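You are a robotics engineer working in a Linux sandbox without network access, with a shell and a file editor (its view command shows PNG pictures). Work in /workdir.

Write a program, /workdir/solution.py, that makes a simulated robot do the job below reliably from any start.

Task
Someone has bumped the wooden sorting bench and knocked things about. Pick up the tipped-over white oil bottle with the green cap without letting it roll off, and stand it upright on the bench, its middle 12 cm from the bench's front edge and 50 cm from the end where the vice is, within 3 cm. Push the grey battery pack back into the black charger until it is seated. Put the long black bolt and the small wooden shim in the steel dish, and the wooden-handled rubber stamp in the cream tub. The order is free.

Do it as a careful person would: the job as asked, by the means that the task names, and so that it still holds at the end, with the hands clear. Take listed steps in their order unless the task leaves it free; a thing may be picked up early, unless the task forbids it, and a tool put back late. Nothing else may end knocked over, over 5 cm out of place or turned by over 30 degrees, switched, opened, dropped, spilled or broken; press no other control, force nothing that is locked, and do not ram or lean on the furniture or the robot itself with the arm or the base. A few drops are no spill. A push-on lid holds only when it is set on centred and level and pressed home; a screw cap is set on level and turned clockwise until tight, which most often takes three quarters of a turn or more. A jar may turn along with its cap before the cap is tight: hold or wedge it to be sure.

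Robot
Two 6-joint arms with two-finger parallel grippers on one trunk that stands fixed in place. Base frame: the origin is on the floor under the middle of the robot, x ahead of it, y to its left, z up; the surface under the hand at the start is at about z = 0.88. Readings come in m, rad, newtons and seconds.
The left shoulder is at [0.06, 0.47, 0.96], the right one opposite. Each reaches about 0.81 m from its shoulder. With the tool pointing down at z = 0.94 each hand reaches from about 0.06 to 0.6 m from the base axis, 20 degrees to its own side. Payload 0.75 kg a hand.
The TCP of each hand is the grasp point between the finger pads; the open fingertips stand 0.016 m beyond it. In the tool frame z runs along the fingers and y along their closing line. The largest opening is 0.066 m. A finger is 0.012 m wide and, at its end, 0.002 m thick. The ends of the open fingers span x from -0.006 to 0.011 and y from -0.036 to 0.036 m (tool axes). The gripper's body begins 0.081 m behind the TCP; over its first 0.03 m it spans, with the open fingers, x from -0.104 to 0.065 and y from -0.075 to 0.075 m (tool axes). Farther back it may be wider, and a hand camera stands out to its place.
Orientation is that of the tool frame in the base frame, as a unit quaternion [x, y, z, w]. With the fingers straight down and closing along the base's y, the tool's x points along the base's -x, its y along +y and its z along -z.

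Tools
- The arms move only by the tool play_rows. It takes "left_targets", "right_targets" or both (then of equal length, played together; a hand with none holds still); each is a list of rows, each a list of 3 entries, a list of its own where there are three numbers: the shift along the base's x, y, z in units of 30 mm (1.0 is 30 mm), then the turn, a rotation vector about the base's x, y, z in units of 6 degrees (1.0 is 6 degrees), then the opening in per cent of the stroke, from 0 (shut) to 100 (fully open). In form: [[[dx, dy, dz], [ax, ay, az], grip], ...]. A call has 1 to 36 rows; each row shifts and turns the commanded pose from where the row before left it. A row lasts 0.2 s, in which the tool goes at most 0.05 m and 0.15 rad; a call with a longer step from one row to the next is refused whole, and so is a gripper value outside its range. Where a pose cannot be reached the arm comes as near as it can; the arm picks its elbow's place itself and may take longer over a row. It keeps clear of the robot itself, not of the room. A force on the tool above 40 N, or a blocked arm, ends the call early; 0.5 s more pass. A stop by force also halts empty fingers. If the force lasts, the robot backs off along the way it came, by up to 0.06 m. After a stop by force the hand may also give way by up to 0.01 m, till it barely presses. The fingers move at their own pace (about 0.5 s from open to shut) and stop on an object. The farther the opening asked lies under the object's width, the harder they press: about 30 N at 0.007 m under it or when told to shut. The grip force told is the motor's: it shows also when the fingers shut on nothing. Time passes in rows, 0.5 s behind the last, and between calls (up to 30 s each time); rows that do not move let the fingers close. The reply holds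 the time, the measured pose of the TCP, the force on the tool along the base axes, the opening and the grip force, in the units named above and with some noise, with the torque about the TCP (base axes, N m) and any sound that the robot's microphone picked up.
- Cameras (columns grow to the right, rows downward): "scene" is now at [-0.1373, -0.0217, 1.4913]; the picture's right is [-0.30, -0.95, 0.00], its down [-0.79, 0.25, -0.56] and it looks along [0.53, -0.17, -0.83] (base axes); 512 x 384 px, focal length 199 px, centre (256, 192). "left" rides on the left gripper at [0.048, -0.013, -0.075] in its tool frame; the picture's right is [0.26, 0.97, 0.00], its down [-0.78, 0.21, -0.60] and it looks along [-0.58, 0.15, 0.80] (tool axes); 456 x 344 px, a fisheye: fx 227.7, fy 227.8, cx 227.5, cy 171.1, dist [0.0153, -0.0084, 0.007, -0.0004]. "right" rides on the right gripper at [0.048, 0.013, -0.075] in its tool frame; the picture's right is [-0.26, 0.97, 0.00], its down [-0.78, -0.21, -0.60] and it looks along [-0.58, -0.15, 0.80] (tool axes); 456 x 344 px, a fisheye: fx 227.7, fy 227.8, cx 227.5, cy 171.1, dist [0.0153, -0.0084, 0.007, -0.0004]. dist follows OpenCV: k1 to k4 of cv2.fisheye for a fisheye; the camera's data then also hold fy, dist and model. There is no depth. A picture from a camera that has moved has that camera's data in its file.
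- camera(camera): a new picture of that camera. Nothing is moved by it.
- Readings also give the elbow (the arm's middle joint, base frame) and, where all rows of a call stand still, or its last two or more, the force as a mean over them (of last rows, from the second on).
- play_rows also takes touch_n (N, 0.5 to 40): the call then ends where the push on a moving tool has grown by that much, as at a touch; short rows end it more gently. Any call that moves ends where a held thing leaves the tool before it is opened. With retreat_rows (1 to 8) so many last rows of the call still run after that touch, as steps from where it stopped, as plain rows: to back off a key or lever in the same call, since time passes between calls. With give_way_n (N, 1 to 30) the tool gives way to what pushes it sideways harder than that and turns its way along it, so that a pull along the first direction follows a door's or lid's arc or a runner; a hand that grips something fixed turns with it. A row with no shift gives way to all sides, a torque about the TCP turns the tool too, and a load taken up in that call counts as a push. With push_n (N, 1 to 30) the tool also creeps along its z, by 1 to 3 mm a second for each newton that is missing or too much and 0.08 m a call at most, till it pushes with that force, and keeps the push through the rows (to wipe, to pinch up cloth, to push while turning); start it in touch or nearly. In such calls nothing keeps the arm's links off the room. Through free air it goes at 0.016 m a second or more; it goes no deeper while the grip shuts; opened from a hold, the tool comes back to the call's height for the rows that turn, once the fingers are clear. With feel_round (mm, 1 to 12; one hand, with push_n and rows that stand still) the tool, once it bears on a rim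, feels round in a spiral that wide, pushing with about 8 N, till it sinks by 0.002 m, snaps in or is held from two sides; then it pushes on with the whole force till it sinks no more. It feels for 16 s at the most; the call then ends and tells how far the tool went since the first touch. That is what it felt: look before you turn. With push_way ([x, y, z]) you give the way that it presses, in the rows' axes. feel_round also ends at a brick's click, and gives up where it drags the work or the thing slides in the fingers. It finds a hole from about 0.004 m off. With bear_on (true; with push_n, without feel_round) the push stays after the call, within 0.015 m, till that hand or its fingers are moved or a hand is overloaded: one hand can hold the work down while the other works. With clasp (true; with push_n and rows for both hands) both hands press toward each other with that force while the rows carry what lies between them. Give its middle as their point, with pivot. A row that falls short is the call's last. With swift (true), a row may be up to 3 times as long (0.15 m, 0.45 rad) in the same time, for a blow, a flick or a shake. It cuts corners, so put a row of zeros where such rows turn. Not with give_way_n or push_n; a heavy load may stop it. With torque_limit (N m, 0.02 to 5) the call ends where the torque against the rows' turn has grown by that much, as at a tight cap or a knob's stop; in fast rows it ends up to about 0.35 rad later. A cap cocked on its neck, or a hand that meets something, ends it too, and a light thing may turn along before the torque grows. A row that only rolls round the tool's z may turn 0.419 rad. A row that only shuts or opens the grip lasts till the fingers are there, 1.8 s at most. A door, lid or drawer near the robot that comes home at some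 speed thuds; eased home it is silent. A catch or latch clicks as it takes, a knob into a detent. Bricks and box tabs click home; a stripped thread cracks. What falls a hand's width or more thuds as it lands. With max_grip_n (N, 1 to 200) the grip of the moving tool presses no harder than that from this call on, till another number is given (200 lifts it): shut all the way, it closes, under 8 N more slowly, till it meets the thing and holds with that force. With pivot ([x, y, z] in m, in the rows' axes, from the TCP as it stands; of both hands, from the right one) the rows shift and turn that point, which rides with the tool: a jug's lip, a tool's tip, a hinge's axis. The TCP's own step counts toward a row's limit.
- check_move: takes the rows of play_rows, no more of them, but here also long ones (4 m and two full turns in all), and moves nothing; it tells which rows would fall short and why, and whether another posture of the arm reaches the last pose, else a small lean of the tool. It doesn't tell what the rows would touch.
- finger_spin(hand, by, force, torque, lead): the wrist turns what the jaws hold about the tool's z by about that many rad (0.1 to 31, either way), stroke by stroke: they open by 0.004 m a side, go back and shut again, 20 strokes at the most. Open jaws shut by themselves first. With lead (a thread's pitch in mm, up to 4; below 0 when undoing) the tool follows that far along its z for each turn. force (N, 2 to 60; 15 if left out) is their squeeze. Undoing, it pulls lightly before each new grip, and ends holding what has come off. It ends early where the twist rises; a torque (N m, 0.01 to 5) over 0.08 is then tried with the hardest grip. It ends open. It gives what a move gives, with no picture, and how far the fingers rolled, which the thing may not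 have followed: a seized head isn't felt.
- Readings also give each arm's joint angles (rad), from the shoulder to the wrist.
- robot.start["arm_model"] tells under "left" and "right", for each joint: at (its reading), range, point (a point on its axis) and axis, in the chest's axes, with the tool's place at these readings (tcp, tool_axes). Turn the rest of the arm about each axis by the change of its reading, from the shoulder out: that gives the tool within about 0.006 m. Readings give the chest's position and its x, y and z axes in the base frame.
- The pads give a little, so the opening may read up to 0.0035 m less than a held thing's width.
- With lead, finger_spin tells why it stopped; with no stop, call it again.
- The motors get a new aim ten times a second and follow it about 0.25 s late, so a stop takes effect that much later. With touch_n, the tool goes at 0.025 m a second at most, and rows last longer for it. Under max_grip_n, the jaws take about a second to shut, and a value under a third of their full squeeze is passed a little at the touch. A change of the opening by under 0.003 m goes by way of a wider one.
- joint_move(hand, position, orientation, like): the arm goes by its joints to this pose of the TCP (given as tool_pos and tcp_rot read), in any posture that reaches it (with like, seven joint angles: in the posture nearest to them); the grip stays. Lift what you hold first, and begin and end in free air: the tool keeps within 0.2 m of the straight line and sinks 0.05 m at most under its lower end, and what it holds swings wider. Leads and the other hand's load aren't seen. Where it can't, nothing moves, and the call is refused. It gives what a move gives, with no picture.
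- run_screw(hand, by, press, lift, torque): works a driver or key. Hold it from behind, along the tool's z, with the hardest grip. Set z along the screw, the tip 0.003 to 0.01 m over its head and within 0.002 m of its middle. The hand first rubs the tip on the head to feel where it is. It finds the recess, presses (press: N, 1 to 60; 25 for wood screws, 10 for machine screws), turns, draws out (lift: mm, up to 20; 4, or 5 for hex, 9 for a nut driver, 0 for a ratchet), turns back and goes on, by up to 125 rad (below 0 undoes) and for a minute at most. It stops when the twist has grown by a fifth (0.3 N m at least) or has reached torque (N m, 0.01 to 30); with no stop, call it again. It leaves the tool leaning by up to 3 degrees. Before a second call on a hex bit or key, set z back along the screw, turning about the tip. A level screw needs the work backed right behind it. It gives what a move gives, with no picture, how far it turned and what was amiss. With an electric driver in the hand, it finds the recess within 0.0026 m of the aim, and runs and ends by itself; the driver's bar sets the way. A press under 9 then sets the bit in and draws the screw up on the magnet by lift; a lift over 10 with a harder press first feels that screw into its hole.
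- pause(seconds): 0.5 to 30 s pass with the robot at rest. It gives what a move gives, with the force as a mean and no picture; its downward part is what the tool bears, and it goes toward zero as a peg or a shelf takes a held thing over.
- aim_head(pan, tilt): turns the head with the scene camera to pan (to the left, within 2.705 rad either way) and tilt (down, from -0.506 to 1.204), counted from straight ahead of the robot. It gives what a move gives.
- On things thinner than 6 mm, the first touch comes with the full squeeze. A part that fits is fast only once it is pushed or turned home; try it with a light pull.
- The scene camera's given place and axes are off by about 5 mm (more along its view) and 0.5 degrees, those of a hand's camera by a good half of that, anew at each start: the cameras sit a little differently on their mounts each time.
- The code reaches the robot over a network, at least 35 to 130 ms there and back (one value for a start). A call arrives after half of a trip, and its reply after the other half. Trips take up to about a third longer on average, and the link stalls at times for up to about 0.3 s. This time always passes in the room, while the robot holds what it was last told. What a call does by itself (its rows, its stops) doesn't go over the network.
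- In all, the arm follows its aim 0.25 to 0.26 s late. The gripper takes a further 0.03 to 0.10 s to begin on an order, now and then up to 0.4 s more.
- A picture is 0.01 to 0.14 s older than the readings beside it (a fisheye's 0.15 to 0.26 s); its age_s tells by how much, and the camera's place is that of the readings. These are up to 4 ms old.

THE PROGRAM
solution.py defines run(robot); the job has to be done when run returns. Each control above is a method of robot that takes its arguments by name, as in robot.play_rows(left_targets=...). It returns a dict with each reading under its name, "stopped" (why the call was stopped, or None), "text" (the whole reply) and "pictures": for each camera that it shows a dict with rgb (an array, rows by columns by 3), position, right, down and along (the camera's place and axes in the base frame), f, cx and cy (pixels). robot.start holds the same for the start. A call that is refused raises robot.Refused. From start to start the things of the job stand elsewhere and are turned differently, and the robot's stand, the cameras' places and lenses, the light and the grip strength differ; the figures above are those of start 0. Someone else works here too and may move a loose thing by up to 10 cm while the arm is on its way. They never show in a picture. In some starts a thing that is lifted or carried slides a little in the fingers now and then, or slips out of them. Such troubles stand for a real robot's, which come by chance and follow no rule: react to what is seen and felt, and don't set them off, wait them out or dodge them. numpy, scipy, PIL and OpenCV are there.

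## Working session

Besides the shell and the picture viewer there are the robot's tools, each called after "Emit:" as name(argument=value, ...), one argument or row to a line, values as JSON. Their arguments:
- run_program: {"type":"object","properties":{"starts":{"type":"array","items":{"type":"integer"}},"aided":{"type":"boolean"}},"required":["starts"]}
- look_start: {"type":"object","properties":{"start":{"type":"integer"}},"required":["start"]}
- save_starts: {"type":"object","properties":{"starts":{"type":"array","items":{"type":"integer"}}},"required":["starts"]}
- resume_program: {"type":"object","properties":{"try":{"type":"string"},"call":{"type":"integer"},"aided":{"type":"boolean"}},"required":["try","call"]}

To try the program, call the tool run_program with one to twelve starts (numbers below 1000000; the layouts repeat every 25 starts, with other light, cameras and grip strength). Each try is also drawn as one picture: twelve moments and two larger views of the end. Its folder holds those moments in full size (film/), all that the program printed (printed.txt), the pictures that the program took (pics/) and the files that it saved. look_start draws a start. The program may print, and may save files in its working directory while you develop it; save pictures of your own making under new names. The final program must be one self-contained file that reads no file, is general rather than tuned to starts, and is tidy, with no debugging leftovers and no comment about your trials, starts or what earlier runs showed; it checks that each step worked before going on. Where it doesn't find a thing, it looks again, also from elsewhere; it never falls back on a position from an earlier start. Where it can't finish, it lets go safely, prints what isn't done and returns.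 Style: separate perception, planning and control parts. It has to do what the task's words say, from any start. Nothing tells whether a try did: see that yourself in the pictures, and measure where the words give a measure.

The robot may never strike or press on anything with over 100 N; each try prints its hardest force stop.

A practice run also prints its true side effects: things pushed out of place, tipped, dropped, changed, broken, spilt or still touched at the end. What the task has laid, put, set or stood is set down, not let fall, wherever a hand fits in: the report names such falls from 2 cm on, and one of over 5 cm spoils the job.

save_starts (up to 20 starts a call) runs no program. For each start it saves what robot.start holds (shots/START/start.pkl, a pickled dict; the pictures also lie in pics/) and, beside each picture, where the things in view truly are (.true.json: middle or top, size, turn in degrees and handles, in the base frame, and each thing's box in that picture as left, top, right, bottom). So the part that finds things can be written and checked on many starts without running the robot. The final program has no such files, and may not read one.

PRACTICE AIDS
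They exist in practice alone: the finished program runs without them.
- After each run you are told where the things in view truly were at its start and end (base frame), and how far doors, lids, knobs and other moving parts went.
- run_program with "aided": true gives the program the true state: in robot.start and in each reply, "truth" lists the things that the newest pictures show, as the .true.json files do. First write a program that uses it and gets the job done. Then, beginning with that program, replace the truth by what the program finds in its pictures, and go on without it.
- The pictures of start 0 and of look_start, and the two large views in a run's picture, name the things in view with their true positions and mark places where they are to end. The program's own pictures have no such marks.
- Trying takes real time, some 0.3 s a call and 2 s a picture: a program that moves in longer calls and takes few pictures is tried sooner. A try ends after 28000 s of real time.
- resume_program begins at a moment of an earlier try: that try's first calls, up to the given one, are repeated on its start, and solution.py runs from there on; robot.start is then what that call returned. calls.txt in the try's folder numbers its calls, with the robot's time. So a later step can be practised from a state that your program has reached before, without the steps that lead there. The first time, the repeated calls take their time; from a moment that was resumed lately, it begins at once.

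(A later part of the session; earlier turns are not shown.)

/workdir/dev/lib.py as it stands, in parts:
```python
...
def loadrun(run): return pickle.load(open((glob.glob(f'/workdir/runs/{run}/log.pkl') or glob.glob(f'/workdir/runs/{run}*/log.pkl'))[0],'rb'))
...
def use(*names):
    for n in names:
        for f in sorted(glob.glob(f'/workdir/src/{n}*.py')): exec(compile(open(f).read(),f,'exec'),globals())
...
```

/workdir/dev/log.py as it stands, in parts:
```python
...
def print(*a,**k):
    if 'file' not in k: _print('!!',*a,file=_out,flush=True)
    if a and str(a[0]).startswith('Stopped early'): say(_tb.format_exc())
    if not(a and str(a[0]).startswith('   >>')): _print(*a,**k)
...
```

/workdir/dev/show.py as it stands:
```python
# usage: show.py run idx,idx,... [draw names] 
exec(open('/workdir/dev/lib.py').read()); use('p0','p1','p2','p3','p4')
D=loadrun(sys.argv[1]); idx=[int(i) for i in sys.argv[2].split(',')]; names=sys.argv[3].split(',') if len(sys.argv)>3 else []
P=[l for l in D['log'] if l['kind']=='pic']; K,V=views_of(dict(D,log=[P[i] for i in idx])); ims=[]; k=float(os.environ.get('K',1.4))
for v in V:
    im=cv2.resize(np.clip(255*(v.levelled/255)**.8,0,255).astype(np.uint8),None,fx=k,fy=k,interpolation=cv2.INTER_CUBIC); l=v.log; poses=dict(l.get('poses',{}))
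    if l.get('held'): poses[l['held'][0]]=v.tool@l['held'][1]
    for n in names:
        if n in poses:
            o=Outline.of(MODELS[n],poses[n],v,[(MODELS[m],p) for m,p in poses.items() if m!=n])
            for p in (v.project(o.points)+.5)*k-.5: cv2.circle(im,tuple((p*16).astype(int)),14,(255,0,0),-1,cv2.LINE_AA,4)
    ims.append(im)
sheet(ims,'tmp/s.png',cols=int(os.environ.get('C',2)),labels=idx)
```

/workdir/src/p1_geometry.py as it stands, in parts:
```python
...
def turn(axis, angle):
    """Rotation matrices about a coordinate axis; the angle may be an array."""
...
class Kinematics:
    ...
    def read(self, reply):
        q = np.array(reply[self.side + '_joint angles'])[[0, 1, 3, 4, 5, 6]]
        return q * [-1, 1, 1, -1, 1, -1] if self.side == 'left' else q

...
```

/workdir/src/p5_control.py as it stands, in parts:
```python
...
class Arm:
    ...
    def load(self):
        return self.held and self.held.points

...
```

Emit:
run_program(
  starts=[0,1,2,3,5,7,11,13],
  aided=true,
)

```text
start 0: the program ran to its end; ended at 517 s after 251 calls; force stops 0; side effects: none; picture: runs/014_start0/film.png
truly, at the start (base frame, m): battery charger middle [0.589, -0.253, 0.904], turned -64.0 degrees; roller bolt middle [0.382, -0.055, 0.884], turned -90.0 degrees; steel parts dish middle [0.605, -0.074, 0.901], turned 6.0 degrees; wooden shim middle [0.3, -0.17, 0.89], turned 29.0 degrees; silicone oil bottle middle [0.344, -0.437, 0.902], turned 2.0 degrees; side bench top top [0.538, -0.52, 0.88], turned -90.0 degrees; rubber stamp middle [0.35, -0.32, 0.919], turned -90.0 degrees; empty plastic tub middle [0.397, 0.108, 0.91], turned 145.0 degrees; lid middle [0.344, -0.494, 0.902], turned 2.0 degrees; vice jaw middle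 [0.233, 0.22, 0.95], slid to -0.0 (shut 0.0, open 0.08); parts scale middle [0.55, -0.5, 0.889], turned -90.0 degrees; vice screw bar middle [0.158, 0.22, 0.926], turned to -0.0 degrees (shut 0.0, open 200.0); spare battery pack middle [0.29, -0.07, 0.907], turned -90.0 degrees; ink pad middle [0.31, -0.68, 0.888], turned -90.0 degrees; battery charger plug middle [0.727, -0.25, 0.942], turned -90.0 degrees
truly, at the end (base frame, m): battery charger middle [0.586, -0.256, 0.904], turned -64.0 degrees; roller bolt middle [0.61, -0.081, 0.898], turned -37.0 degrees; steel parts dish middle [0.605, -0.074, 0.901], turned 6.0 degrees; wooden shim middle [0.596, -0.068, 0.902], turned 53.0 degrees; silicone oil bottle middle [0.351, -0.152, 0.941], turned 104.0 degrees; side bench top top [0.538, -0.52, 0.88], turned -90.0 degrees; rubber stamp middle [0.396, 0.109, 0.923], turned 155.0 degrees; empty plastic tub middle [0.397, 0.108, 0.91], turned 145.0 degrees; ink pad middle [0.31, -0.68, 0.888], turned -90.0 degrees; motor test switch middle [0.43, -0.8, 0.951], turned to 0.0 degrees (shut 0.0, open 60.0); parts scale tare button middle [0.464, -0.555, 0.899], slid to -0.0 (shut 0.0, open 0.002)
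truly, parts that move: vice jaw slides from 0 (shut) to 80 (open) mm: -0 at the start, -0 to -0 on the way, -0 at the end; vice screw bar turns from 0 (shut) to 200 (open) degrees: -0 at the start, -0 to -0 on the way, -0 at the end; motor test switch turns from 0 (shut) to 60 (open) degrees: 0 at the start, 0 to 0 on the way, 0 at the end; second second small parts cabinet drawer slides from 0 (shut) to 125 (open) mm: 0 at the start, 0 to 0 on the way, 0 at the end; second left small parts cabinet drawer slides from 0 (shut) to 125 (open) mm: 0 at the start, 0 to 0 on the way, 0 at the end; top second small parts cabinet drawer slides from 0 (shut) to 125 (open) mm: 0 at the start, 0 to 0 on the way, 0 at the end; top left small parts cabinet drawer slides from 0 (shut) to 125 (open) mm: 0 at the start, 0 to 0 on the way, 0 at the end; third second small parts cabinet drawer slides from 0 (shut) to 125 (open) mm: 0 at the start, 0 to 0 on the way, 0 at the end

start 1: the program ran to its end; ended at 585 s after 252 calls; force stops 0; side effects: none; picture: runs/014_start1/film.png
truly, at the start (base frame, m): battery charger middle [0.567, -0.262, 0.904], turned -72.0 degrees; roller bolt middle [0.432, -0.005, 0.884], turned -90.0 degrees; steel parts dish middle [0.63, -0.065, 0.901], turned -27.0 degrees; wooden shim middle [0.467, -0.12, 0.89], turned -49.0 degrees; silicone oil bottle middle [0.394, -0.387, 0.902], turned 2.0 degrees; side bench top top [0.588, -0.47, 0.88], turned -90.0 degrees; rubber stamp middle [0.4, -0.269, 0.919], turned -90.0 degrees; empty plastic tub middle [0.498, 0.122, 0.91], turned -116.0 degrees; vice jaw middle [0.283, 0.27, 0.95], slid to -0.0 (shut 0.0, open 0.08); spare battery pack middle [0.34, -0.02, 0.907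], turned -90.0 degrees; vice screw bar middle [0.208, 0.27, 0.926], turned to -0.0 degrees (shut 0.0, open 200.0); lid middle [0.394, -0.444, 0.902], turned 2.0 degrees
truly, at the end (base frame, m): battery charger middle [0.567, -0.262, 0.904], turned -72.0 degrees; roller bolt middle [0.622, -0.054, 0.899], turned -72.0 degrees; steel parts dish middle [0.63, -0.065, 0.901], turned -27.0 degrees; wooden shim middle [0.635, -0.07, 0.9], turned 43.0 degrees; silicone oil bottle middle [0.401, -0.102, 0.941], turned 0.0 degrees; side bench top top [0.588, -0.47, 0.88], turned -90.0 degrees; rubber stamp middle [0.467, 0.172, 0.923], turned -28.0 degrees; empty plastic tub middle [0.466, 0.171, 0.91], turned -119.0 degrees; ink pad middle [0.36, -0.63, 0.888], turned -90.0 degrees; motor test switch middle [0.48, -0.75, 0.951], turned to 0.0 degrees (shut 0.0, open 60.0); parts scale tare button middle [0.514, -0.505, 0.899], slid to -0.0 (shut 0.0, open 0.002)
truly, parts that move: vice jaw slides from 0 (shut) to 80 (open) mm: -0 at the start, -0 to -0 on the way, -0 at the end; vice screw bar turns from 0 (shut) to 200 (open) degrees: -0 at the start, -0 to -0 on the way, -0 at the end; motor test switch turns from 0 (shut) to 60 (open) degrees: 0 at the start, 0 to 0 on the way, 0 at the end; second left small parts cabinet drawer slides from 0 (shut) to 125 (open) mm: 0 at the start, 0 to 0 on the way, 0 at the end; top left small parts cabinet drawer slides from 0 (shut) to 125 (open) mm: 0 at the start, 0 to 0 on the way, 0 at the end; second second small parts cabinet drawer slides from 0 (shut) to 125 (open) mm: 0 at the start, 0 to 0 on the way, 0 at the end; top second small parts cabinet drawer slides from 0 (shut) to 125 (open) mm: 0 at the start, 0 to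 0 on the way, 0 at the end; top right small parts cabinet drawer slides from 0 (shut) to 125 (open) mm: 0 at the start, 0 to 0 on the way, 0 at the end
Starting the step afresh: the tub is not where it was.

start 2: the program ran to its end; ended at 436 s after 215 calls; force stops 0; side effects: none; picture: runs/014_start2/film.png
truly, at the start (base frame, m): battery charger middle [0.53, -0.196, 0.904], turned -69.0 degrees; roller bolt middle [0.432, -0.005, 0.884], turned -90.0 degrees; steel parts dish middle [0.579, -0.03, 0.901], turned -93.0 degrees; wooden shim middle [0.295, -0.232, 0.89], turned 89.0 degrees; silicone oil bottle middle [0.394, -0.387, 0.902], turned 2.0 degrees; side bench top top [0.588, -0.47, 0.88], turned -90.0 degrees; rubber stamp middle [0.4, -0.27, 0.919], turned -90.0 degrees; empty plastic tub middle [0.489, 0.131, 0.91], turned 144.0 degrees; vice jaw middle [0.283, 0.27, 0.95], slid to -0.0 (shut 0.0, open 0.08); spare battery pack middle [0.34, -0.02, 0.907], turned -90.0 degrees; vice screw bar middle [0.208, 0.27, 0.926], turned to -0.0 degrees (shut 0.0, open 200.0); lid middle [0.394, -0.444, 0.902], turned 2.0 degrees
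truly, at the end (base frame, m): battery charger middle [0.529, -0.197, 0.904], turned -69.0 degrees; roller bolt middle [0.589, -0.012, 0.899], turned -53.0 degrees; steel parts dish middle [0.578, -0.03, 0.901], turned -93.0 degrees; wooden shim middle [0.577, -0.031, 0.904], turned -165.0 degrees; silicone oil bottle middle [0.401, -0.102, 0.941], turned 120.0 degrees; side bench top top [0.588, -0.47, 0.88], turned -90.0 degrees; rubber stamp middle [0.491, 0.13, 0.923], turned 180.0 degrees; empty plastic tub middle [0.489, 0.131, 0.91], turned 144.0 degrees; ink pad middle [0.36, -0.63, 0.888], turned -90.0 degrees; motor test switch middle [0.48, -0.75, 0.951], turned to 0.0 degrees (shut 0.0, open 60.0); parts scale tare button middle [0.514, -0.505, 0.899], slid to -0.0 (shut 0.0, open 0.002); vice jaw middle [0.283, 0.27, 0.95], slid to -0.0 (shut 0.0, open 0.08)
truly, parts that move: vice jaw slides from 0 (shut) to 80 (open) mm: -0 at the start, -0 to -0 on the way, -0 at the end; vice screw bar turns from 0 (shut) to 200 (open) degrees: -0 at the start, -0 to -0 on the way, -0 at the end; motor test switch turns from 0 (shut) to 60 (open) degrees: 0 at the start, 0 to 0 on the way, 0 at the end; second left small parts cabinet drawer slides from 0 (shut) to 125 (open) mm: 0 at the start, 0 to 0 on the way, 0 at the end; top left small parts cabinet drawer slides from 0 (shut) to 125 (open) mm: 0 at the start, 0 to 0 on the way, 0 at the end; second second small parts cabinet drawer slides from 0 (shut) to 125 (open) mm: 0 at the start, 0 to 0 on the way, 0 at the end; third left small parts cabinet drawer slides from 0 (shut) to 125 (open) mm: 0 at the start, 0 to 0 on the way, 0 at the end; top second small parts cabinet drawer slides from 0 (shut) to 125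 (open) mm: 0 at the start, 0 to 0 on the way, 0 at the end

start 3: the program ran to its end; ended at 951 s after 424 calls; force stops 4, the hardest at 40 N; side effects: none; picture: runs/014_start3/film.png
truly, at the start (base frame, m): battery charger middle [0.657, -0.108, 0.904], turned -50.0 degrees; roller bolt middle [0.482, 0.145, 0.884], turned -90.0 degrees; steel parts dish middle [0.705, 0.159, 0.901], turned -60.0 degrees; wooden shim middle [0.48, -0.02, 0.89], turned 173.0 degrees; silicone oil bottle middle [0.444, -0.237, 0.902], turned 2.0 degrees; side bench top top [0.638, -0.32, 0.88], turned -90.0 degrees; rubber stamp middle [0.45, -0.119, 0.919], turned -90.0 degrees; empty plastic tub middle [0.479, 0.268, 0.91], turned -177.0 degrees; spare battery pack middle [0.39, 0.13, 0.907], turned -90.0 degrees; vice jaw middle [0.333, 0.42, 0.95], slid to -0.0 (shut 0.0, open 0.08); motor test switch middle [0.53, -0.6, 0.951], turned to 0.0 degrees (shut 0.0, open 60.0); ink pad middle [0.41, -0.48, 0.888], turned -90.0 degrees; vice screw bar middle [0.258, 0.42, 0.926], turned to -0.0 degrees (shut 0.0, open 200.0); yellow flywheel guard middle [0.621, -0.816, 0.97], turned to -0.0 degrees (shut 0.0, open 100.0); motor flywheel middle [0.645, -0.775, 0.95], turned to 0.0 degrees (shut 0.0, open 360.0)
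truly, at the end (base frame, m): battery charger middle [0.651, -0.117, 0.904], turned -49.0 degrees; steel parts dish middle [0.705, 0.159, 0.901], turned -60.0 degrees; wooden shim middle [0.707, 0.167, 0.904], turned 161.0 degrees; silicone oil bottle middle [0.448, 0.047, 0.941], turned 30.0 degrees; side bench top top [0.638, -0.32, 0.88], turned -90.0 degrees; rubber stamp middle [0.394, 0.246, 0.923], turned 151.0 degrees; empty plastic tub middle [0.392, 0.248, 0.91], turned -173.0 degrees; vice screw bar middle [0.258, 0.42, 0.926], turned to -0.0 degrees (shut 0.0, open 200.0); vice jaw middle [0.333, 0.42, 0.95], slid to -0.0 (shut 0.0, open 0.08); ink pad middle [0.41, -0.48, 0.888], turned -90.0 degrees; motor test switch middle [0.53, -0.6, 0.951], turned to 0.0 degrees (shut 0.0, open 60.0)
truly, parts that move: vice jaw slides from 0 (shut) to 80 (open) mm: -0 at the start, -0 to -0 on the way, -0 at the end; motor test switch turns from 0 (shut) to 60 (open) degrees: 0 at the start, 0 to 0 on the way, 0 at the end; vice screw bar turns from 0 (shut) to 200 (open) degrees: -0 at the start, -0 to -0 on the way, -0 at the end; yellow flywheel guard turns from 0 (shut) to 100 (open) degrees: -0 at the start, -0 to -0 on the way, -0 at the end; motor flywheel turns from 0 (shut) to 360 (open) degrees: 0 at the start, 0 to 0 on the way, 0 at the end; second left small parts cabinet drawer slides from 0 (shut) to 125 (open) mm: 0 at the start, 0 to 0 on the way, 0 at the end; second second small parts cabinet drawer slides from 0 (shut) to 125 (open) mm: 0 at the start, 0 to 0 on the way, 0 at the end; top left small parts cabinet drawer slides from 0 (shut) to 125 (open) mm: 0 at the start, 0 to 0 on the way, 0 at the end
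Starting the step afresh: the tub is not where it was.
Starting the step afresh: the stamp or the place for it keeps shifting.
Starting the step afresh: the arm stopped: stopped in row 12 (right hand): the force on the tool passed its limit at 40 N (the readings are from after the stop); the commanded pose is now the measured one.
While freeing the right hand: the arm stopped: stopped in row 10 (right hand): the force on the tool passed its limit at 40 N (the readings are from after the stop); the commanded pose is now the measured one.
While freeing the right hand: the arm stopped: stopped in row 8 (right hand): the force on the tool passed its limit at 40 N (the readings are from after the stop); the commanded pose is now the measured one.
While freeing the right hand: the arm stopped: stopped in row 5 (right hand): the force on the tool passed its limit at 40 N (the readings are from after the stop); the commanded pose is now the measured one.
Not done: the battery seated in the charger.

start 5: the program ran to its end; ended at 592 s after 238 calls; force stops 0; side effects: none; picture: runs/014_start5/film.png
truly, at the start (base frame, m): battery charger middle [0.63, -0.225, 0.904], turned 6.0 degrees; roller bolt middle [0.482, 0.045, 0.884], turned -90.0 degrees; steel parts dish middle [0.638, -0.006, 0.901], turned -122.0 degrees; wooden shim middle [0.37, -0.179, 0.89], turned -65.0 degrees; silicone oil bottle middle [0.444, -0.337, 0.902], turned 2.0 degrees; side bench top top [0.638, -0.42, 0.88], turned -90.0 degrees; rubber stamp middle [0.45, -0.22, 0.919], turned -90.0 degrees; empty plastic tub middle [0.478, 0.171, 0.91], turned -64.0 degrees; spare battery pack middle [0.39, 0.03, 0.907], turned -90.0 degrees; vice jaw middle [0.333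, 0.32, 0.95], slid to -0.0 (shut 0.0, open 0.08); vice screw bar middle [0.258, 0.32, 0.926], turned to -0.0 degrees (shut 0.0, open 200.0)
truly, at the end (base frame, m): battery charger middle [0.63, -0.225, 0.904], turned 7.0 degrees; roller bolt middle [0.603, -0.009, 0.899], turned 50.0 degrees; steel parts dish middle [0.637, -0.007, 0.901], turned -123.0 degrees; wooden shim middle [0.636, -0.007, 0.904], turned -45.0 degrees; silicone oil bottle middle [0.451, -0.054, 0.941], turned 15.0 degrees; side bench top top [0.638, -0.42, 0.88], turned -90.0 degrees; rubber stamp middle [0.476, 0.168, 0.923], turned -3.0 degrees; empty plastic tub middle [0.478, 0.171, 0.91], turned -64.0 degrees; ink pad middle [0.41, -0.58, 0.888], turned -90.0 degrees; motor test switch middle [0.53, -0.7, 0.951], turned to 0.0 degrees (shut 0.0, open 60.0); vice screw bar middle [0.258, 0.32, 0.926], turned to -0.0 degrees (shut 0.0, open 200.0); vice jaw middle [0.333, 0.32, 0.95], slid to -0.0 (shut 0.0, open 0.08)
truly, parts that move: vice jaw slides from 0 (shut) to 80 (open) mm: -0 at the start, -0 to -0 on the way, -0 at the end; vice screw bar turns from 0 (shut) to 200 (open) degrees: -0 at the start, -0 to -0 on the way, -0 at the end; motor test switch turns from 0 (shut) to 60 (open) degrees: 0 at the start, 0 to 0 on the way, 0 at the end; second left small parts cabinet drawer slides from 0 (shut) to 125 (open) mm: 0 at the start, 0 to 0 on the way, 0 at the end; top left small parts cabinet drawer slides from 0 (shut) to 125 (open) mm: 0 at the start, 0 to 0 on the way, 0 at the end; second second small parts cabinet drawer slides from 0 (shut) to 125 (open) mm: 0 at the start, 0 to 0 on the way, 0 at the end; top second small parts cabinet drawer slides from 0 (shut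) to 125 (open) mm: 0 at the start, 0 to 0 on the way, 0 at the end; top third small parts cabinet drawer slides from 0 (shut) to 125 (open) mm: 0 at the start, 0 to 0 on the way, 0 at the end

start 7: the program ran to its end; ended at 485 s after 226 calls; force stops 0; side effects: none; picture: runs/014_start7/film.png
truly, at the start (base frame, m): battery charger middle [0.578, -0.254, 0.904], turned -171.0 degrees; roller bolt middle [0.382, -0.055, 0.884], turned -90.0 degrees; steel parts dish middle [0.514, -0.08, 0.901], turned 92.0 degrees; wooden shim middle [0.276, -0.156, 0.89], turned -33.0 degrees; silicone oil bottle middle [0.344, -0.437, 0.902], turned 2.0 degrees; side bench top top [0.538, -0.52, 0.88], turned -90.0 degrees; rubber stamp middle [0.35, -0.32, 0.919], turned -90.0 degrees; empty plastic tub middle [0.423, 0.103, 0.91], turned 36.0 degrees; lid middle [0.344, -0.494, 0.902], turned 2.0 degrees; vice jaw middle [0.233, 0.22, 0.95], slid to -0.0 (shut 0.0, open 0.08); spare battery pack middle [0.29, -0.07, 0.907], turned -90.0 degrees; vice screw bar middle [0.158, 0.22, 0.926], turned to -0.0 degrees (shut 0.0, open 200.0); parts scale middle [0.55, -0.5, 0.889], turned -90.0 degrees
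truly, at the end (base frame, m): battery charger middle [0.577, -0.255, 0.904], turned -171.0 degrees; roller bolt middle [0.521, -0.063, 0.899], turned -78.0 degrees; steel parts dish middle [0.513, -0.081, 0.901], turned 92.0 degrees; wooden shim middle [0.517, -0.094, 0.903], turned -163.0 degrees; silicone oil bottle middle [0.351, -0.153, 0.941], turned 165.0 degrees; side bench top top [0.538, -0.52, 0.88], turned -90.0 degrees; rubber stamp middle [0.424, 0.104, 0.923], turned -129.0 degrees; empty plastic tub middle [0.423, 0.103, 0.91], turned 36.0 degrees; ink pad middle [0.31, -0.68, 0.888], turned -90.0 degrees; motor test switch middle [0.43, -0.8, 0.951], turned to 0.0 degrees (shut 0.0, open 60.0); parts scale tare button middle [0.464, -0.555, 0.899], slid to -0.0 (shut 0.0, open 0.002)
truly, parts that move: vice jaw slides from 0 (shut) to 80 (open) mm: -0 at the start, -0 to -0 on the way, -0 at the end; vice screw bar turns from 0 (shut) to 200 (open) degrees: -0 at the start, -0 to -0 on the way, -0 at the end; motor test switch turns from 0 (shut) to 60 (open) degrees: 0 at the start, 0 to 0 on the way, 0 at the end; second left small parts cabinet drawer slides from 0 (shut) to 125 (open) mm: 0 at the start, 0 to 0 on the way, 0 at the end; second second small parts cabinet drawer slides from 0 (shut) to 125 (open) mm: 0 at the start, 0 to 0 on the way, 0 at the end; top left small parts cabinet drawer slides from 0 (shut) to 125 (open) mm: 0 at the start, 0 to 0 on the way, 0 at the end; top second small parts cabinet drawer slides from 0 (shut) to 125 (open) mm: 0 at the start, 0 to 0 on the way, 0 at the end; third left small parts cabinet drawer slides from 0 (shut) to 125 (open) mm: 0 at the start, 0 to 0 on the way, 0 at the end

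start 11: the program ran to its end; ended at 585 s after 264 calls; force stops 0; side effects: none; picture: runs/014_start11/film.png
truly, at the start (base frame, m): battery charger middle [0.628, -0.218, 0.911], turned 138.0 degrees; roller bolt middle [0.382, -0.055, 0.884], turned -90.0 degrees; steel parts dish middle [0.601, -0.044, 0.901], turned 175.0 degrees; wooden shim middle [0.323, -0.242, 0.89], turned -8.0 degrees; silicone oil bottle middle [0.344, -0.437, 0.902], turned 2.0 degrees; side bench top top [0.538, -0.52, 0.88], turned -90.0 degrees; rubber stamp middle [0.35, -0.319, 0.919], turned -90.0 degrees; empty plastic tub middle [0.401, 0.064, 0.91], turned -78.0 degrees; lid middle [0.344, -0.494, 0.902], turned 2.0 degrees; vice jaw middle [0.233, 0.22, 0.95], slid to -0.0 (shut 0.0, open 0.08); parts scale tare button middle [0.464, -0.555, 0.899], slid to -0.0 (shut 0.0, open 0.002); parts scale middle [0.55, -0.5, 0.889], turned -90.0 degrees; vice screw bar middle [0.158, 0.22, 0.926], turned to -0.0 degrees (shut 0.0, open 200.0); spare battery pack middle [0.29, -0.07, 0.907], turned -90.0 degrees; ink pad middle [0.31, -0.68, 0.888], turned -90.0 degrees; battery charger cord middle [0.644, -0.243, 0.888]
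truly, at the end (base frame, m): battery charger middle [0.627, -0.217, 0.91], turned 138.0 degrees; roller bolt middle [0.618, -0.055, 0.899], turned 113.0 degrees; steel parts dish middle [0.601, -0.044, 0.901], turned 175.0 degrees; wooden shim middle [0.597, -0.038, 0.9], turned 34.0 degrees; silicone oil bottle middle [0.35, -0.152, 0.941], turned 29.0 degrees; side bench top top [0.538, -0.52, 0.88], turned -90.0 degrees; rubber stamp middle [0.4, 0.063, 0.923], turned -109.0 degrees; empty plastic tub middle [0.401, 0.064, 0.91], turned -78.0 degrees; ink pad middle [0.31, -0.68, 0.888], turned -90.0 degrees; motor test switch middle [0.43, -0.8, 0.951], turned to 0.0 degrees (shut 0.0, open 60.0); parts scale tare button middle [0.464, -0.555, 0.899], slid to -0.0 (shut 0.0, open 0.002)
truly, parts that move: vice jaw slides from 0 (shut) to 80 (open) mm: -0 at the start, -0 to -0 on the way, -0 at the end; parts scale tare button slides from 0 (shut) to 2 (open) mm: -0 at the start, -0 to -0 on the way, -0 at the end; vice screw bar turns from 0 (shut) to 200 (open) degrees: -0 at the start, -0 to -0 on the way, -0 at the end; motor test switch turns from 0 (shut) to 60 (open) degrees: 0 at the start, 0 to 0 on the way, 0 at the end; second left small parts cabinet drawer slides from 0 (shut) to 125 (open) mm: 0 at the start, 0 to 0 on the way, 0 at the end; top left small parts cabinet drawer slides from 0 (shut) to 125 (open) mm: 0 at the start, 0 to 0 on the way, 0 at the end; second second small parts cabinet drawer slides from 0 (shut) to 125 (open) mm: 0 at the start, 0 to 0 on the way, 0 at the end; top second small parts cabinet drawer slides from 0 (shut) to 125 (open) mm: 0 at the start, 0 to 0 on the way, 0 at the end
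Starting the step afresh: the shim is not where it was.

start 13: the program ran to its end; ended at 451 s after 213 calls; force stops 0; side effects: none; picture: runs/014_start13/film.png
truly, at the start (base frame, m): battery charger middle [0.575, -0.217, 0.911], turned -129.0 degrees; roller bolt middle [0.432, -0.005, 0.884], turned -90.0 degrees; steel parts dish middle [0.592, -0.037, 0.901], turned -165.0 degrees; wooden shim middle [0.332, -0.167, 0.89], turned -28.0 degrees; silicone oil bottle middle [0.394, -0.387, 0.902], turned 2.0 degrees; side bench top top [0.588, -0.47, 0.88], turned -90.0 degrees; rubber stamp middle [0.4, -0.27, 0.919], turned -90.0 degrees; empty plastic tub middle [0.459, 0.157, 0.91], turned 38.0 degrees; vice jaw middle [0.283, 0.27, 0.95], slid to -0.0 (shut 0.0, open 0.08); vice screw bar middle [0.208, 0.27, 0.926], turned to -0.0 degrees (shut 0.0, open 200.0); spare battery pack middle [0.34, -0.02, 0.907], turned -90.0 degrees; lid middle [0.394, -0.444, 0.902], turned 2.0 degrees
truly, at the end (base frame, m): battery charger middle [0.575, -0.218, 0.909], turned -129.0 degrees; roller bolt middle [0.603, -0.027, 0.898], turned -48.0 degrees; steel parts dish middle [0.592, -0.037, 0.901], turned -165.0 degrees; wooden shim middle [0.588, -0.037, 0.91], turned 55.0 degrees; silicone oil bottle middle [0.4, -0.104, 0.941], turned 135.0 degrees; side bench top top [0.588, -0.47, 0.88], turned -90.0 degrees; rubber stamp middle [0.452, 0.153, 0.923], turned 179.0 degrees; empty plastic tub middle [0.448, 0.15, 0.91], turned 42.0 degrees; ink pad middle [0.36, -0.63, 0.888], turned -90.0 degrees; motor test switch middle [0.48, -0.75, 0.951], turned to 0.0 degrees (shut 0.0, open 60.0); parts scale tare button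 middle [0.514, -0.505, 0.899], slid to -0.0 (shut 0.0, open 0.002)
truly, parts that move: vice jaw slides from 0 (shut) to 80 (open) mm: -0 at the start, -0 to -0 on the way, -0 at the end; vice screw bar turns from 0 (shut) to 200 (open) degrees: -0 at the start, -0 to -0 on the way, -0 at the end; motor test switch turns from 0 (shut) to 60 (open) degrees: 0 at the start, 0 to 0 on the way, 0 at the end; top left small parts cabinet drawer slides from 0 (shut) to 125 (open) mm: 0 at the start, 0 to 0 on the way, 0 at the end; second left small parts cabinet drawer slides from 0 (shut) to 125 (open) mm: 0 at the start, 0 to 0 on the way, 0 at the end; top second small parts cabinet drawer slides from 0 (shut) to 125 (open) mm: 0 at the start, 0 to 0 on the way, 0 at the end; top right small parts cabinet drawer slides from 0 (shut) to 125 (open) mm: 0 at the start, 0 to 0 on the way, 0 at the end; second right small parts cabinet drawer slides from 0 (shut) to 125 (open) mm: 0 at the start, 0 to 0 on the way, 0 at the end
```

```bash
cd /workdir; cat > dev/sum.py <<'E'
exec(open('/workdir/dev/lib.py').read()); use('p0','p1')
for d in sorted(glob.glob(f'runs/{sys.argv[1]}_start*'),key=lambda d:int(d.split('start')[1])):
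    try: D=pickle.load(open(d+'/log.pkl','rb'))
    except Exception as e: print(d,'no log'); continue
    T=D['TT']; s=d[5:]+' '
    if T:
        def rel(a,b): return turn(Z,-np.radians(T[b]['yaw']))@(np.array(T[a]['centre'])-T[b]['centre'])*1e3
        for a,b in (('roller bolt','steel parts dish'),('wooden shim','steel parts dish'),('rubber stamp','empty plastic tub'),('spare battery pack','battery charger')):
            s+='%s %s t%d | '%(a.split()[1][:4],rel(a,b).round().astype(int),T[a]['tilt'])
        b=T['silicone oil bottle']; c=T['side bench top']; c=c.get('top',c.get('centre')); s+='bottle %s t%d'%(((np.array(b['centre'])-c-[-.188,.37,0])*1e3).round().astype(int),b['tilt'])
    print(s,open(d+'/trace.txt').read().split('\n')[-2])
E
python3 dev/sum.py 014; for s in 0 1 2 3 5 7 11 13; do echo == $s; grep -E ">>|<|SLID|confirm batt" runs/014_start$s/trace.txt | cut -c1-150; done
```

```text
014_start0 bolt [ 4 -7 -3] t87 | shim [-8  7  1] t76 | stam [ 1  0 13] t0 | batt [ 0 20 23] t0 | bottle [ 1 -2 61] t0 calls 251 pics 81 real 957 t 516.8
014_start1 bolt [-12   6  -2] t86 | shim [ 7 -2 -1] t90 | stam [-1  0 13] t0 | batt [ 0 20 23] t0 | bottle [ 1 -2 61] t0 calls 252 pics 88 real 1052 t 584.7
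014_start2 bolt [-19  10  -2] t86 | shim [ 1 -1  3] t0 | stam [-2  0 13] t0 | batt [ 0 20 23] t0 | bottle [ 1 -2 61] t0 calls 215 pics 75 real 787 t 436.4
014_start3 bolt [ 20 -15  -2] t86 | shim [-6  6  3] t0 | stam [-2  2 13] t0 | batt [ 0 20 23] t0 | bottle [-2 -3 61] t0 calls 424 pics 162 real 1835 t 950.8
014_start5 bolt [ 20 -27  -2] t86 | shim [ 1 -1  3] t0 | stam [ 2 -3 13] t0 | batt [ 0 20 23] t0 | bottle [ 1 -4 61] t0 calls 238 pics 79 real 1080 t 591.5
014_start7 bolt [18 -9 -2] t86 | shim [-13  -4   2] t69 | stam [ 1  0 13] t0 | batt [ 0 20 23] t0 | bottle [ 1 -3 61] t0 calls 226 pics 77 real 904 t 485.2
014_start11 bolt [-18   9  -2] t86 | shim [ 5 -6 -1] t90 | stam [ 1 -1 13] t0 | batt [ 1 18 25] t5 | bottle [ 0 -2 61] t0 calls 264 pics 98 real 1034 t 585.2
014_start13 bolt [-13  -7  -3] t86 | shim [ 4 -1  9] t6 | stam [ 5  0 13] t0 | batt [ 0 18 24] t5 | bottle [ 0 -4 61] t0 calls 213 pics 79 real 810 t 451.4
== 0
   held shim score 0.54 ('SLID', [-1.2, -0.0, -0.5, -1.5, -115.1, 2.0]) gap 10.6
   confirm battery 0.6 mm score 0.73
   held battery score 0.54 ('SLID', [1.3, 0.0, 10.8, 3.9, -146.0, -1.5]) gap 49.3
!!    >> probe [0. 0.] [-1.1  0.5 34.8] [ 0.1  0.1 30. ]
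!!    >> probe [ 0.5 -1. ] [ 0.3 -1.7 30.2] [ 0.9 -0.1 27.3]
!!    >> probe [0.5 2. ] [-0.2  3.8 24.5] [-0.3  6.5 23.6]
   held battery score 0.58 ('SLID', [3.8, 0.1, -2.1, 5.9, 179.0, -2.4]) gap 49.3
!!    >> probe [-1.5 -1. ] [-1.3 -0.2 26.1] [-1.1  1.  25.8]
!!    >> probe [1.5 1.5] [ 1.5 -0.2 23.4] [ 1.6  0.2 13.7]
   <213 play_rows> None | ['heard: snap']
!!    >> press 0.004 [-0.6 -0.6  1.5  0.4  7.5 -0.8] [-5.7, -1.9, -2.7]
   confirm battery 1.7 mm score 0.70
   held bottle score 0.51 ('SLID', [2.8, 0.3, 3.9, -7.6, -37.3, 8.0]) gap 43.8
== 1
   held shim score 0.72 ('SLID', [1.2, 0.2, 2.4, 2.1, 47.5, 4.9]) gap 11.0
   confirm battery 0.7 mm score 0.78
!!    >> probe [0. 0.] [ 0.2  0.2 24.3] [ 0.2 -0.2 13.1]
   <219 play_rows> None | ['heard: snap']
!!    >> press 0.004 [-0.7  0.3 -1.8 -1.4  7.5  1.2] [0.4, 0.7, 2.8]
   confirm battery 3.0 mm score 0.76
== 2
   confirm battery 0.7 mm score 0.79
!!    >> probe [0. 0.] [-0.3 -1.3 27.9] [-0.1 -2.4 27.5]
!!    >> probe [0. 0.] [-0.5  1.2 25.6] [-0.1  1.8 14.1]
   <181 play_rows> None | ['heard: snap']
!!    >> press 0.004 [-0.6  0.3  1.3 -3.   2.3 -1.9] [-21.0, -12.3, -9.7]
   confirm battery 2.1 mm score 0.75
== 3
   held shim score 0.47 ('SLID', [0.5, 0.1, 2.3, 7.7, 242.1, 8.0]) gap 11.0
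   held shim score 0.83 ('SLID', [-0.5, -0.1, -2.7, -4.8, -236.6, -2.8]) gap 11.0
   held shim score 0.51 ('SLID', [6.6, -0.0, 2.9, -5.2, 309.5, -4.7]) gap 11.0
   held shim score 0.89 ('SLID', [-6.5, 0.1, -2.9, 3.2, -308.5, 4.7]) gap 11.0
   confirm battery 1.1 mm score 0.76
   confirm battery 2.0 mm score 0.81
!!    >> probe [0. 0.] [ 0.6  0.5 28.6] [ 0.3 -0.6 12.5]
   <289 play_rows> None | ['heard: snap']
!!    >> press 0.004 [-1.1 -0.1 -0.4  1.7 11.9 -5.2] [-17.3, -10.2, -5.1]
!!    >> press 0.012 [-2.  -1.1 -0.7 -3.2 12.1 -3. ] [2.4, -0.5, 3.9]
!!    >> press 0.02 [ -2.9  -1.9   0.4 -13.3  23.1  -0.7] [4.2, 2.2, 2.3]
!!    >> press 0.028 [ -2.4  -1.1   1.7 -11.2  18.7   2.7] [27.3, 15.0, 8.6]
!!    >> press 0.036 [ -2.1  -1.5   1.2 -12.4  20.   -0. ] [6.3, 4.8, 6.9]
!!    >> press 0.044 [-1.9 -0.9  0.  -7.6 13.6  1.5] [-0.1, 1.5, 7.6]
!!    >> press 0.052 [-1.8 -0.5 -0.5 -5.1 12.4  1.8] [-14.4, -8.2, 9.0]
   <297 play_rows> stopped in row 12 (right hand): the force on the tool passed its limit at 40 N (the readings are from after the stop); the commande
   <298 play_rows> stopped in row 10 (right hand): the force on the tool passed its limit at 40 N (the readings are from after the stop); the commande
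   <299 play_rows> stopped in row 8 (right hand): the force on the tool passed its limit at 40 N (the readings are from after the stop); the commanded
   <300 play_rows> stopped in row 5 (right hand): the force on the tool passed its limit at 40 N (the readings are from after the stop); the commanded
== 5
   confirm battery 0.6 mm score 0.72
!!    >> probe [0. 0.] [ 0.2 -0.2 26.6] [-1.4 -0.5 11. ]
   <202 play_rows> None | ['heard: snap']
!!    >> press 0.004 [-0.8  0.3 -0.9  2.4 12.7 -8.5] [-15.2, -7.0, -6.7]
   confirm battery 2.6 mm score 0.68
== 7
   held bolt score 0.91 ('SLID', [1.5, -0.1, 1.1, 4.4, -252.8, -11.6]) gap 3.8
   held shim score 0.67 ('SLID', [0.3, 0.1, 2.4, 2.4, 55.1, 4.1]) gap 10.6
   held shim score 0.64 ('SLID', [2.3, -0.0, -0.8, 11.5, -212.6, -16.5]) gap 10.6
   confirm battery 1.4 mm score 0.78
!!    >> probe [0. 0.] [-0.6  0.5 26.2] [-1.2  0.4 16.5]
   <191 play_rows> None | ['heard: snap']
!!    >> press 0.004 [-1.7  0.4 -0.2  0.5  7.5 -0.4] [12.6, 5.0, 2.7]
   confirm battery 1.9 mm score 0.73
   held bottle score 0.52 ('SLID', [3.4, 0.1, 5.1, -3.5, -19.7, 4.5]) gap 43.5
== 11
   confirm battery 0.7 mm score 0.78
!!    >> probe [0. 0.] [ 1.7  0.1 22. ] [ 1.6  0.7 13.1]
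   <229 play_rows> None | ['heard: snap']
!!    >> press 0.004 [-1.  -0.7  3.  -6.   4.8 -1.2] [18.9, 5.7, 4.1]
   confirm battery 2.4 mm score 0.67
== 13
   held shim score 0.49 ('SLID', [-2.8, -0.1, 0.6, -3.5, 197.5, -7.1]) gap 10.6
   held shim score 0.65 ('SLID', [1.6, 0.4, -2.2, 12.1, -291.9, 1.7]) gap 10.6
   held stamp score 0.57 ('SLID', [4.0, 0.4, 4.2, -9.3, 10.4, 11.8]) gap 30.0
   confirm battery 0.5 mm score 0.79
!!    >> probe [0. 0.] [ 0.9  0.2 25.8] [-0.4  0.6 12.4]
   <179 play_rows> None | ['heard: snap']
!!    >> press 0.004 [-1.2 -0.4  3.1 -1.4  2.7  0.6] [7.7, 2.8, 3.9]
   confirm battery 1.8 mm score 0.79
```

```bash
cd /workdir; for s in 0 3 7 13; do echo == $s; grep -A1 -E "held " runs/014_start$s/trace.txt | grep -v '^--' | paste - - | sed -E 's/corr \[[^]]*\]//; s/ +/ /g' | cut -c1-130; done; sed -n '/<297/,$p' runs/014_start3/trace.txt | grep -v "look #" | cut -c1-170 | head -40
```

```text
== 0
 held bolt score 0.82 gap 4.2	 look #26 
 held bolt score 0.65 gap 4.2	 look #27 dish 0.3 (0.74)
 held bolt score 0.56 gap 4.2	 look #28 
 held shim score 0.63 gap 10.6	 look #37 
 held shim score 0.69 gap 10.6	 look #38 bolt 0.9 (0.41) dish 0.1 (0.61)
 held shim score 0.54 ('SLID', [-1.2, -0.0, -0.5, -1.5, -115.1, 2.0]) gap 10.6	 look #39 
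 held shim score 0.68 gap 10.6	 look #40 bolt 1.9 (0.00) dish 0.7 (0.58)
 held shim score 0.48 gap 10.6	 look #41 
 held stamp score 0.51 gap 29.6	 look #50 
 held stamp score 0.57 gap 29.6	 look #51 tub 2.1 (0.58)
 held stamp score 0.32 gap 29.6	 look #52 
 held battery score 0.61 gap 49.5	 look #62 
 held battery score 0.54 ('SLID', [1.3, 0.0, 10.8, 3.9, -146.0, -1.5]) gap 49.3	 look #63 charger 0.3 (0.80)
 held battery score 0.51 gap 49.3	 look #64 charger 0.6 (0.92)
 held battery score 0.55 gap 49.3	 look #65 charger 0.3 (0.92)
 held battery score 0.53 gap 49.3	 look #66 charger 0.5 (0.91)
 held battery score 0.53 gap 49.3	 look #67 charger 0.1 (0.90)
 held battery score 0.58 ('SLID', [3.8, 0.1, -2.1, 5.9, 179.0, -2.4]) gap 49.3	 look #68 charger 7.1 (0.78)
 held battery score 0.53 gap 49.3	 look #69 charger 2.6 (0.63)
 held bottle score 0.64 gap 43.8	 look #76 
 held bottle score 0.51 ('SLID', [2.8, 0.3, 3.9, -7.6, -37.3, 8.0]) gap 43.8	 look #77 
 held bottle score 0.54 gap 43.8	 look #78 
== 3
 held bolt score 0.85 gap 4.0	 look #26 
 held bolt score 0.65 gap 4.0	 look #27 dish 1.4 (0.63)
 held bolt score 0.71 gap 3.8	 look #28 
 held shim score 0.84 gap 11.0	 look #37 
 held shim score 0.72 gap 11.0	 look #38 bolt 1.2 (0.62) dish 0.5 (0.51)
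 held shim score 0.47 ('SLID', [0.5, 0.1, 2.3, 7.7, 242.1, 8.0]) gap 11.0	 look #39 
 held shim score 0.83 ('SLID', [-0.5, -0.1, -2.7, -4.8, -236.6, -2.8]) gap 11.0	 look #40 bolt 0.3 (0.57) dish 0.3 (0.53)
 held shim score 0.82 gap 11.0	 look #41 bolt 0.8 (0.64) dish 0.2 (0.57)
 held shim score 0.51 ('SLID', [6.6, -0.0, 2.9, -5.2, 309.5, -4.7]) gap 11.0	 look #42 
 held shim score 0.89 ('SLID', [-6.5, 0.1, -2.9, 3.2, -308.5, 4.7]) gap 11.0	 look #43 bolt 1.9 (0.68) dish 0.9 (0.58)
 held shim score 0.87 gap 11.0	 look #44 bolt 3.3 (0.59) dish 1.1 (0.56)
 held shim score 0.31 gap 11.0	 look #45 
 held stamp score 0.60 gap 30.0	 look #60 
 held stamp score 0.55 gap 30.0	 look #61 tub unchanged
 held stamp score 0.28 gap 30.0	 look #62 LOST tub
 held stamp score 0.59 gap 30.0	 look #63 
 held stamp score 0.53 gap 30.0	 look #64 
 held stamp score 0.59 gap 30.0	 look #65 
 held stamp score 0.54 gap 30.0	 look #66 
 held stamp score 0.53 gap 30.0	 look #67 tub 4.6 (0.68)
 held stamp score 0.26 gap 30.0	 look #68 LOST tub
 held stamp score 0.55 gap 30.0	 look #69 
 held stamp score 0.54 gap 30.0	 look #70 
 held stamp score 0.53 gap 30.0	 look #71 
 held stamp score 0.56 gap 30.0	 look #72 
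 held stamp score 0.52 gap 30.0	 look #73 tub unchanged
 held stamp score 0.29 gap 30.0	 look #74 LOST tub
 held stamp score 0.54 gap 30.0	 look #75 
 held stamp score 0.58 gap 30.0	 look #76 
 held stamp score 0.51 gap 30.0	 look #77 
 held stamp score 0.49 gap 30.0	 look #78 
 held stamp score 0.53 gap 30.0	 look #79 
 held stamp score 0.53 gap 30.0	 look #80 
 held stamp score 0.61 gap 29.9	 look #87 
 held stamp score 0.58 gap 29.9	 look #88 tub 2.8 (0.61)
 held stamp score 0.53 gap 29.9	 look #89 
 held battery score 0.67 gap 44.7	 look #96 
 held battery score 0.61 gap 44.7	 look #97 
 held battery score 0.62 gap 44.7	 look #98 
 held battery score 0.75 gap 49.2	 look #106 
 held battery score 0.76 gap 49.2	 look #107 charger 0.3 (0.87)
 held battery score 0.73 gap 49.2	 look #108 charger 0.4 (0.87)
 held battery score 0.14 gap 66.2	 look #109 
 held battery score 0.09 gap 66.2	 look #110 
 held battery score 0.03 gap 66.2	 look #111 bottle 0.9 (0.64)
 held battery score 0.03 gap 66.2	 look #112 bottle 0.3 (0.67)
 held bottle score 0.61 gap 43.7	 look #113 
 held bottle score 0.55 gap 43.7	 look #114 
 held bottle score 0.52 gap 43.7	 look #115 
== 7
 held bolt score 0.91 ('SLID', [1.5, -0.1, 1.1, 4.4, -252.8, -11.6]) gap 3.8	 look #26 
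 held bolt score 0.77 gap 3.8	 look #27 dish 0.7 (0.83)
 held bolt score 0.71 gap 4.1	 look #28 
 held shim score 0.59 gap 10.6	 look #37 
 held shim score 0.67 ('SLID', [0.3, 0.1, 2.4, 2.4, 55.1, 4.1]) gap 10.6	 look #38 bolt 1.0 (0.00) dish 0.7 (0.87)
 held shim score 0.73 gap 10.6	 look #39 bolt 0.8 (0.00) dish 0.5 (0.84)
 held shim score 0.64 ('SLID', [2.3, -0.0, -0.8, 11.5, -212.6, -16.5]) gap 10.6	 look #40 
 held shim score 0.65 gap 10.6	 look #41 bolt 0.5 (0.00) dish 0.3 (0.84)
 held shim score 0.56 gap 10.6	 look #42 
 held stamp score 0.55 gap 29.6	 look #51 
 held stamp score 0.50 gap 29.5	 look #52 tub unchanged
 held stamp score 0.41 gap 29.5	 look #53 
 held battery score 0.59 gap 44.6	 look #63 
 held battery score 0.51 gap 44.6	 look #64 charger 0.5 (0.77)
 held battery score 0.55 gap 44.6	 look #65 charger 0.4 (0.64)
 held bottle score 0.68 gap 43.5	 look #72 
 held bottle score 0.52 ('SLID', [3.4, 0.1, 5.1, -3.5, -19.7, 4.5]) gap 43.5	 look #73 
 held bottle score 0.45 gap 43.5	 look #74 
== 13
 held bolt score 0.85 gap 3.7	 look #26 
 held bolt score 0.75 gap 3.7	 look #27 dish 1.1 (0.80)
 held bolt score 0.75 gap 3.7	 look #28 
 held shim score 0.67 gap 10.6	 look #37 
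 held shim score 0.49 gap 10.6	 look #38 bolt 0.3 (0.61) dish 0.3 (0.70)
 held shim score 0.49 ('SLID', [-2.8, -0.1, 0.6, -3.5, 197.5, -7.1]) gap 10.6	 look #39 
 held shim score 0.65 ('SLID', [1.6, 0.4, -2.2, 12.1, -291.9, 1.7]) gap 10.6	 look #40 bolt 2.2 (0.55) dish 0.3 (0.66)
 held shim score 0.53 gap 10.6	 look #41 bolt 4.1 (0.23) dish 0.3 (0.58)
 held shim score 0.71 gap 10.6	 look #42 bolt 2.1 (0.00) dish 0.3 (0.59)
 held shim score 0.60 gap 10.6	 look #43 bolt 0.3 (0.44) dish 0.2 (0.67)
 held shim score 0.08 gap 10.6	 look #44 
 held stamp score 0.57 ('SLID', [4.0, 0.4, 4.2, -9.3, 10.4, 11.8]) gap 30.0	 look #53 
 held stamp score 0.33 gap 29.6	 look #54 tub unchanged
 held stamp score 0.20 gap 29.3	 look #55 
 held battery score 0.78 gap 44.4	 look #65 
 held battery score 0.57 gap 44.4	 look #66 charger 0.5 (0.87)
 held battery score 0.62 gap 44.4	 look #67 charger 0.2 (0.87)
 held bottle score 0.62 gap 43.9	 look #74 
 held bottle score 0.50 gap 43.9	 look #75 
 held bottle score 0.45 gap 43.9	 look #76 
   <297 play_rows> stopped in row 12 (right hand): the force on the tool passed its limit at 40 N (the readings are from after the stop); the commanded pose is now the me
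!! Starting the step afresh: the arm stopped: stopped in row 12 (right hand): the force on the tool passed its limit at 40 N (the readings are from after the stop); the c
[297 t=632] free_hands
   <298 play_rows> stopped in row 10 (right hand): the force on the tool passed its limit at 40 N (the readings are from after the stop); the commanded pose is now the me
!! While freeing the right hand: the arm stopped: stopped in row 10 (right hand): the force on the tool passed its limit at 40 N (the readings are from after the stop); t
   <299 play_rows> stopped in row 8 (right hand): the force on the tool passed its limit at 40 N (the readings are from after the stop); the commanded pose is now the mea
!! While freeing the right hand: the arm stopped: stopped in row 8 (right hand): the force on the tool passed its limit at 40 N (the readings are from after the stop); th
   <300 play_rows> stopped in row 5 (right hand): the force on the tool passed its limit at 40 N (the readings are from after the stop); the commanded pose is now the mea
!! While freeing the right hand: the arm stopped: stopped in row 5 (right hand): the force on the tool passed its limit at 40 N (the readings are from after the stop); th
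[300 t=639] plan
   plan bottle right  cost 1.0 tilt 45 45 q2 1.87 1.04 open 66
[300 t=639] inspect bottle right
   held battery score 0.14  gap 66.2
   held battery score 0.09  gap 66.2
   confirm bottle 0.6 mm score 0.81
[306 t=656] plan
   plan bottle right  cost 1.0 tilt 45 45 q2 1.88 1.04 open 66
[306 t=656] pick right
   held battery score 0.03  gap 66.2
   held battery score 0.03  gap 66.2
   held bottle score 0.61  gap 43.7
[316 t=676] carry right
   held bottle score 0.55  gap 43.7
   held bottle score 0.52  gap 43.7
[323 t=691] release right
[325 t=695] inspect bottle right
   confirm bottle 1.8 mm score 0.72
   search 4 False {'battery': None}
   search 20 True {'battery': None}
   search 20 True {'battery': None}
[423 t=931] free_hands
!! Not done: the battery seated in the charger.
calls 424 pics 162 real 1835 t 950.8
```

```bash
cd /workdir; cat > /tmp/a.py <<'E'
exec(open('/workdir/dev/lib.py').read()); use('p0','p1')
D=loadrun('014_start3')
for l in D['log']:
    if l['kind']=='follow' and 286<=l['call']<=302:
        r=l['reply']; print(l['call'],'q',l['q'],'goal',l['path'][-1],r['right_tool_pos'],r['right_wrist_force'],r['right_torque'],r['right_finger_gap'])
E
python3 /tmp/a.py; K=1.0 C=4 python3 dev/show.py 014_start3 38,39,42,45,61,62,68,89 shim,stamp,tub; cp tmp/s.png tmp/s1.png;  K=1.0 C=4 python3 dev/show.py 014_start0 62,63,67,68,76,77,38,39 battery,bottle,shim
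```

```text
286 q [0.5  0.85 0.73 0.22 0.74 2.81] goal [0.5  0.85 0.74 0.23 0.73 2.8 ] [0.6677, -0.1005, 0.9772] [-24.4, -15.0, -8.3] [0.18, -0.29, -0.08] 0.0492
287 q [0.5  0.85 0.75 0.23 0.72 2.8 ] goal [0.5  0.85 0.76 0.23 0.71 2.8 ] [0.6671, -0.1006, 0.971] [-23.1, -12.7, -8.3] [0.23, -0.3, -0.03] 0.0492
288 q [0.5  0.85 0.78 0.23 0.7  2.79] goal [0.5  0.85 0.78 0.23 0.7  2.79] [0.6667, -0.1014, 0.9619] [-6.2, -3.6, -6.3] [0.15, -0.38, -0.09] 0.0492
289 q [0.5  0.85 0.83 0.26 0.64 2.75] goal [0.5  0.85 0.81 0.24 0.66 2.78] [0.6667, -0.1017, 0.9494] [4.0, 3.5, -5.4] [0.19, -0.54, -0.03] 0.0492
290 q [0.5  0.85 0.84 0.25 0.63 2.76] goal [0.5  0.85 0.84 0.25 0.63 2.77] [0.6672, -0.1014, 0.9493] [-17.3, -10.2, -5.1] [0.17, -0.56, -0.03] 0.0494
291 q [0.5  0.85 0.83 0.26 0.63 2.76] goal [0.5  0.86 0.85 0.26 0.62 2.77] [0.6682, -0.1012, 0.9495] [2.4, -0.5, 3.9] [-0.44, 0.25, 0.2] 0.0494
292 q [0.5  0.84 0.85 0.27 0.6  2.75] goal [0.5  0.86 0.86 0.26 0.61 2.77] [0.6688, -0.1003, 0.9489] [4.2, 2.2, 2.3] [0.37, -0.72, 0.08] 0.0494
293 q [0.5  0.84 0.85 0.26 0.6  2.76] goal [0.5  0.87 0.86 0.26 0.63 2.77] [0.6687, -0.1004, 0.949] [27.3, 15.0, 8.6] [0.05, -0.21, 0.12] 0.0494
294 q [0.5  0.84 0.85 0.27 0.6  2.75] goal [0.5  0.88 0.86 0.26 0.63 2.77] [0.6683, -0.1006, 0.9489] [6.3, 4.8, 6.9] [0.04, -0.97, -0.3] 0.0494
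295 q [0.5  0.85 0.84 0.26 0.62 2.76] goal [0.5  0.89 0.85 0.25 0.65 2.78] [0.6681, -0.101, 0.9488] [-0.1, 1.5, 7.6] [0.36, -0.59, 0.24] 0.0494
296 q [0.5  0.85 0.84 0.25 0.62 2.77] goal [0.5  0.9  0.86 0.25 0.65 2.78] [0.668, -0.1011, 0.9487] [-14.4, -8.2, 9.0] [0.53, -0.67, 0.33] 0.0494
297 q [0.5  0.84 0.85 0.27 0.61 2.76] goal [0.5  0.91 0.86 0.26 0.64 2.77] [0.6681, -0.1009, 0.9485] [-7.1, -3.4, -0.7] [0.25, -0.47, -0.18] 0.0494
298 q [0.51 0.84 0.74 0.22 0.74 2.81] goal [0.5  0.81 0.77 0.23 0.72 2.8 ] [0.6658, -0.1007, 0.9781] [-17.7, -9.4, -7.0] [0.29, -0.29, -0.08] 0.0494
299 q [0.51 0.84 0.72 0.21 0.78 2.83] goal [0.51 0.82 0.74 0.22 0.77 2.82] [0.6646, -0.1021, 0.9821] [-4.3, -2.7, -2.6] [0.26, -0.27, -0.09] 0.0494
300 q [0.51 0.84 0.69 0.2  0.81 2.84] goal [0.51 0.82 0.72 0.21 0.79 2.83] [0.6635, -0.103, 0.9882] [-20.1, -11.5, -7.3] [0.26, -0.34, -0.06] 0.0494
```

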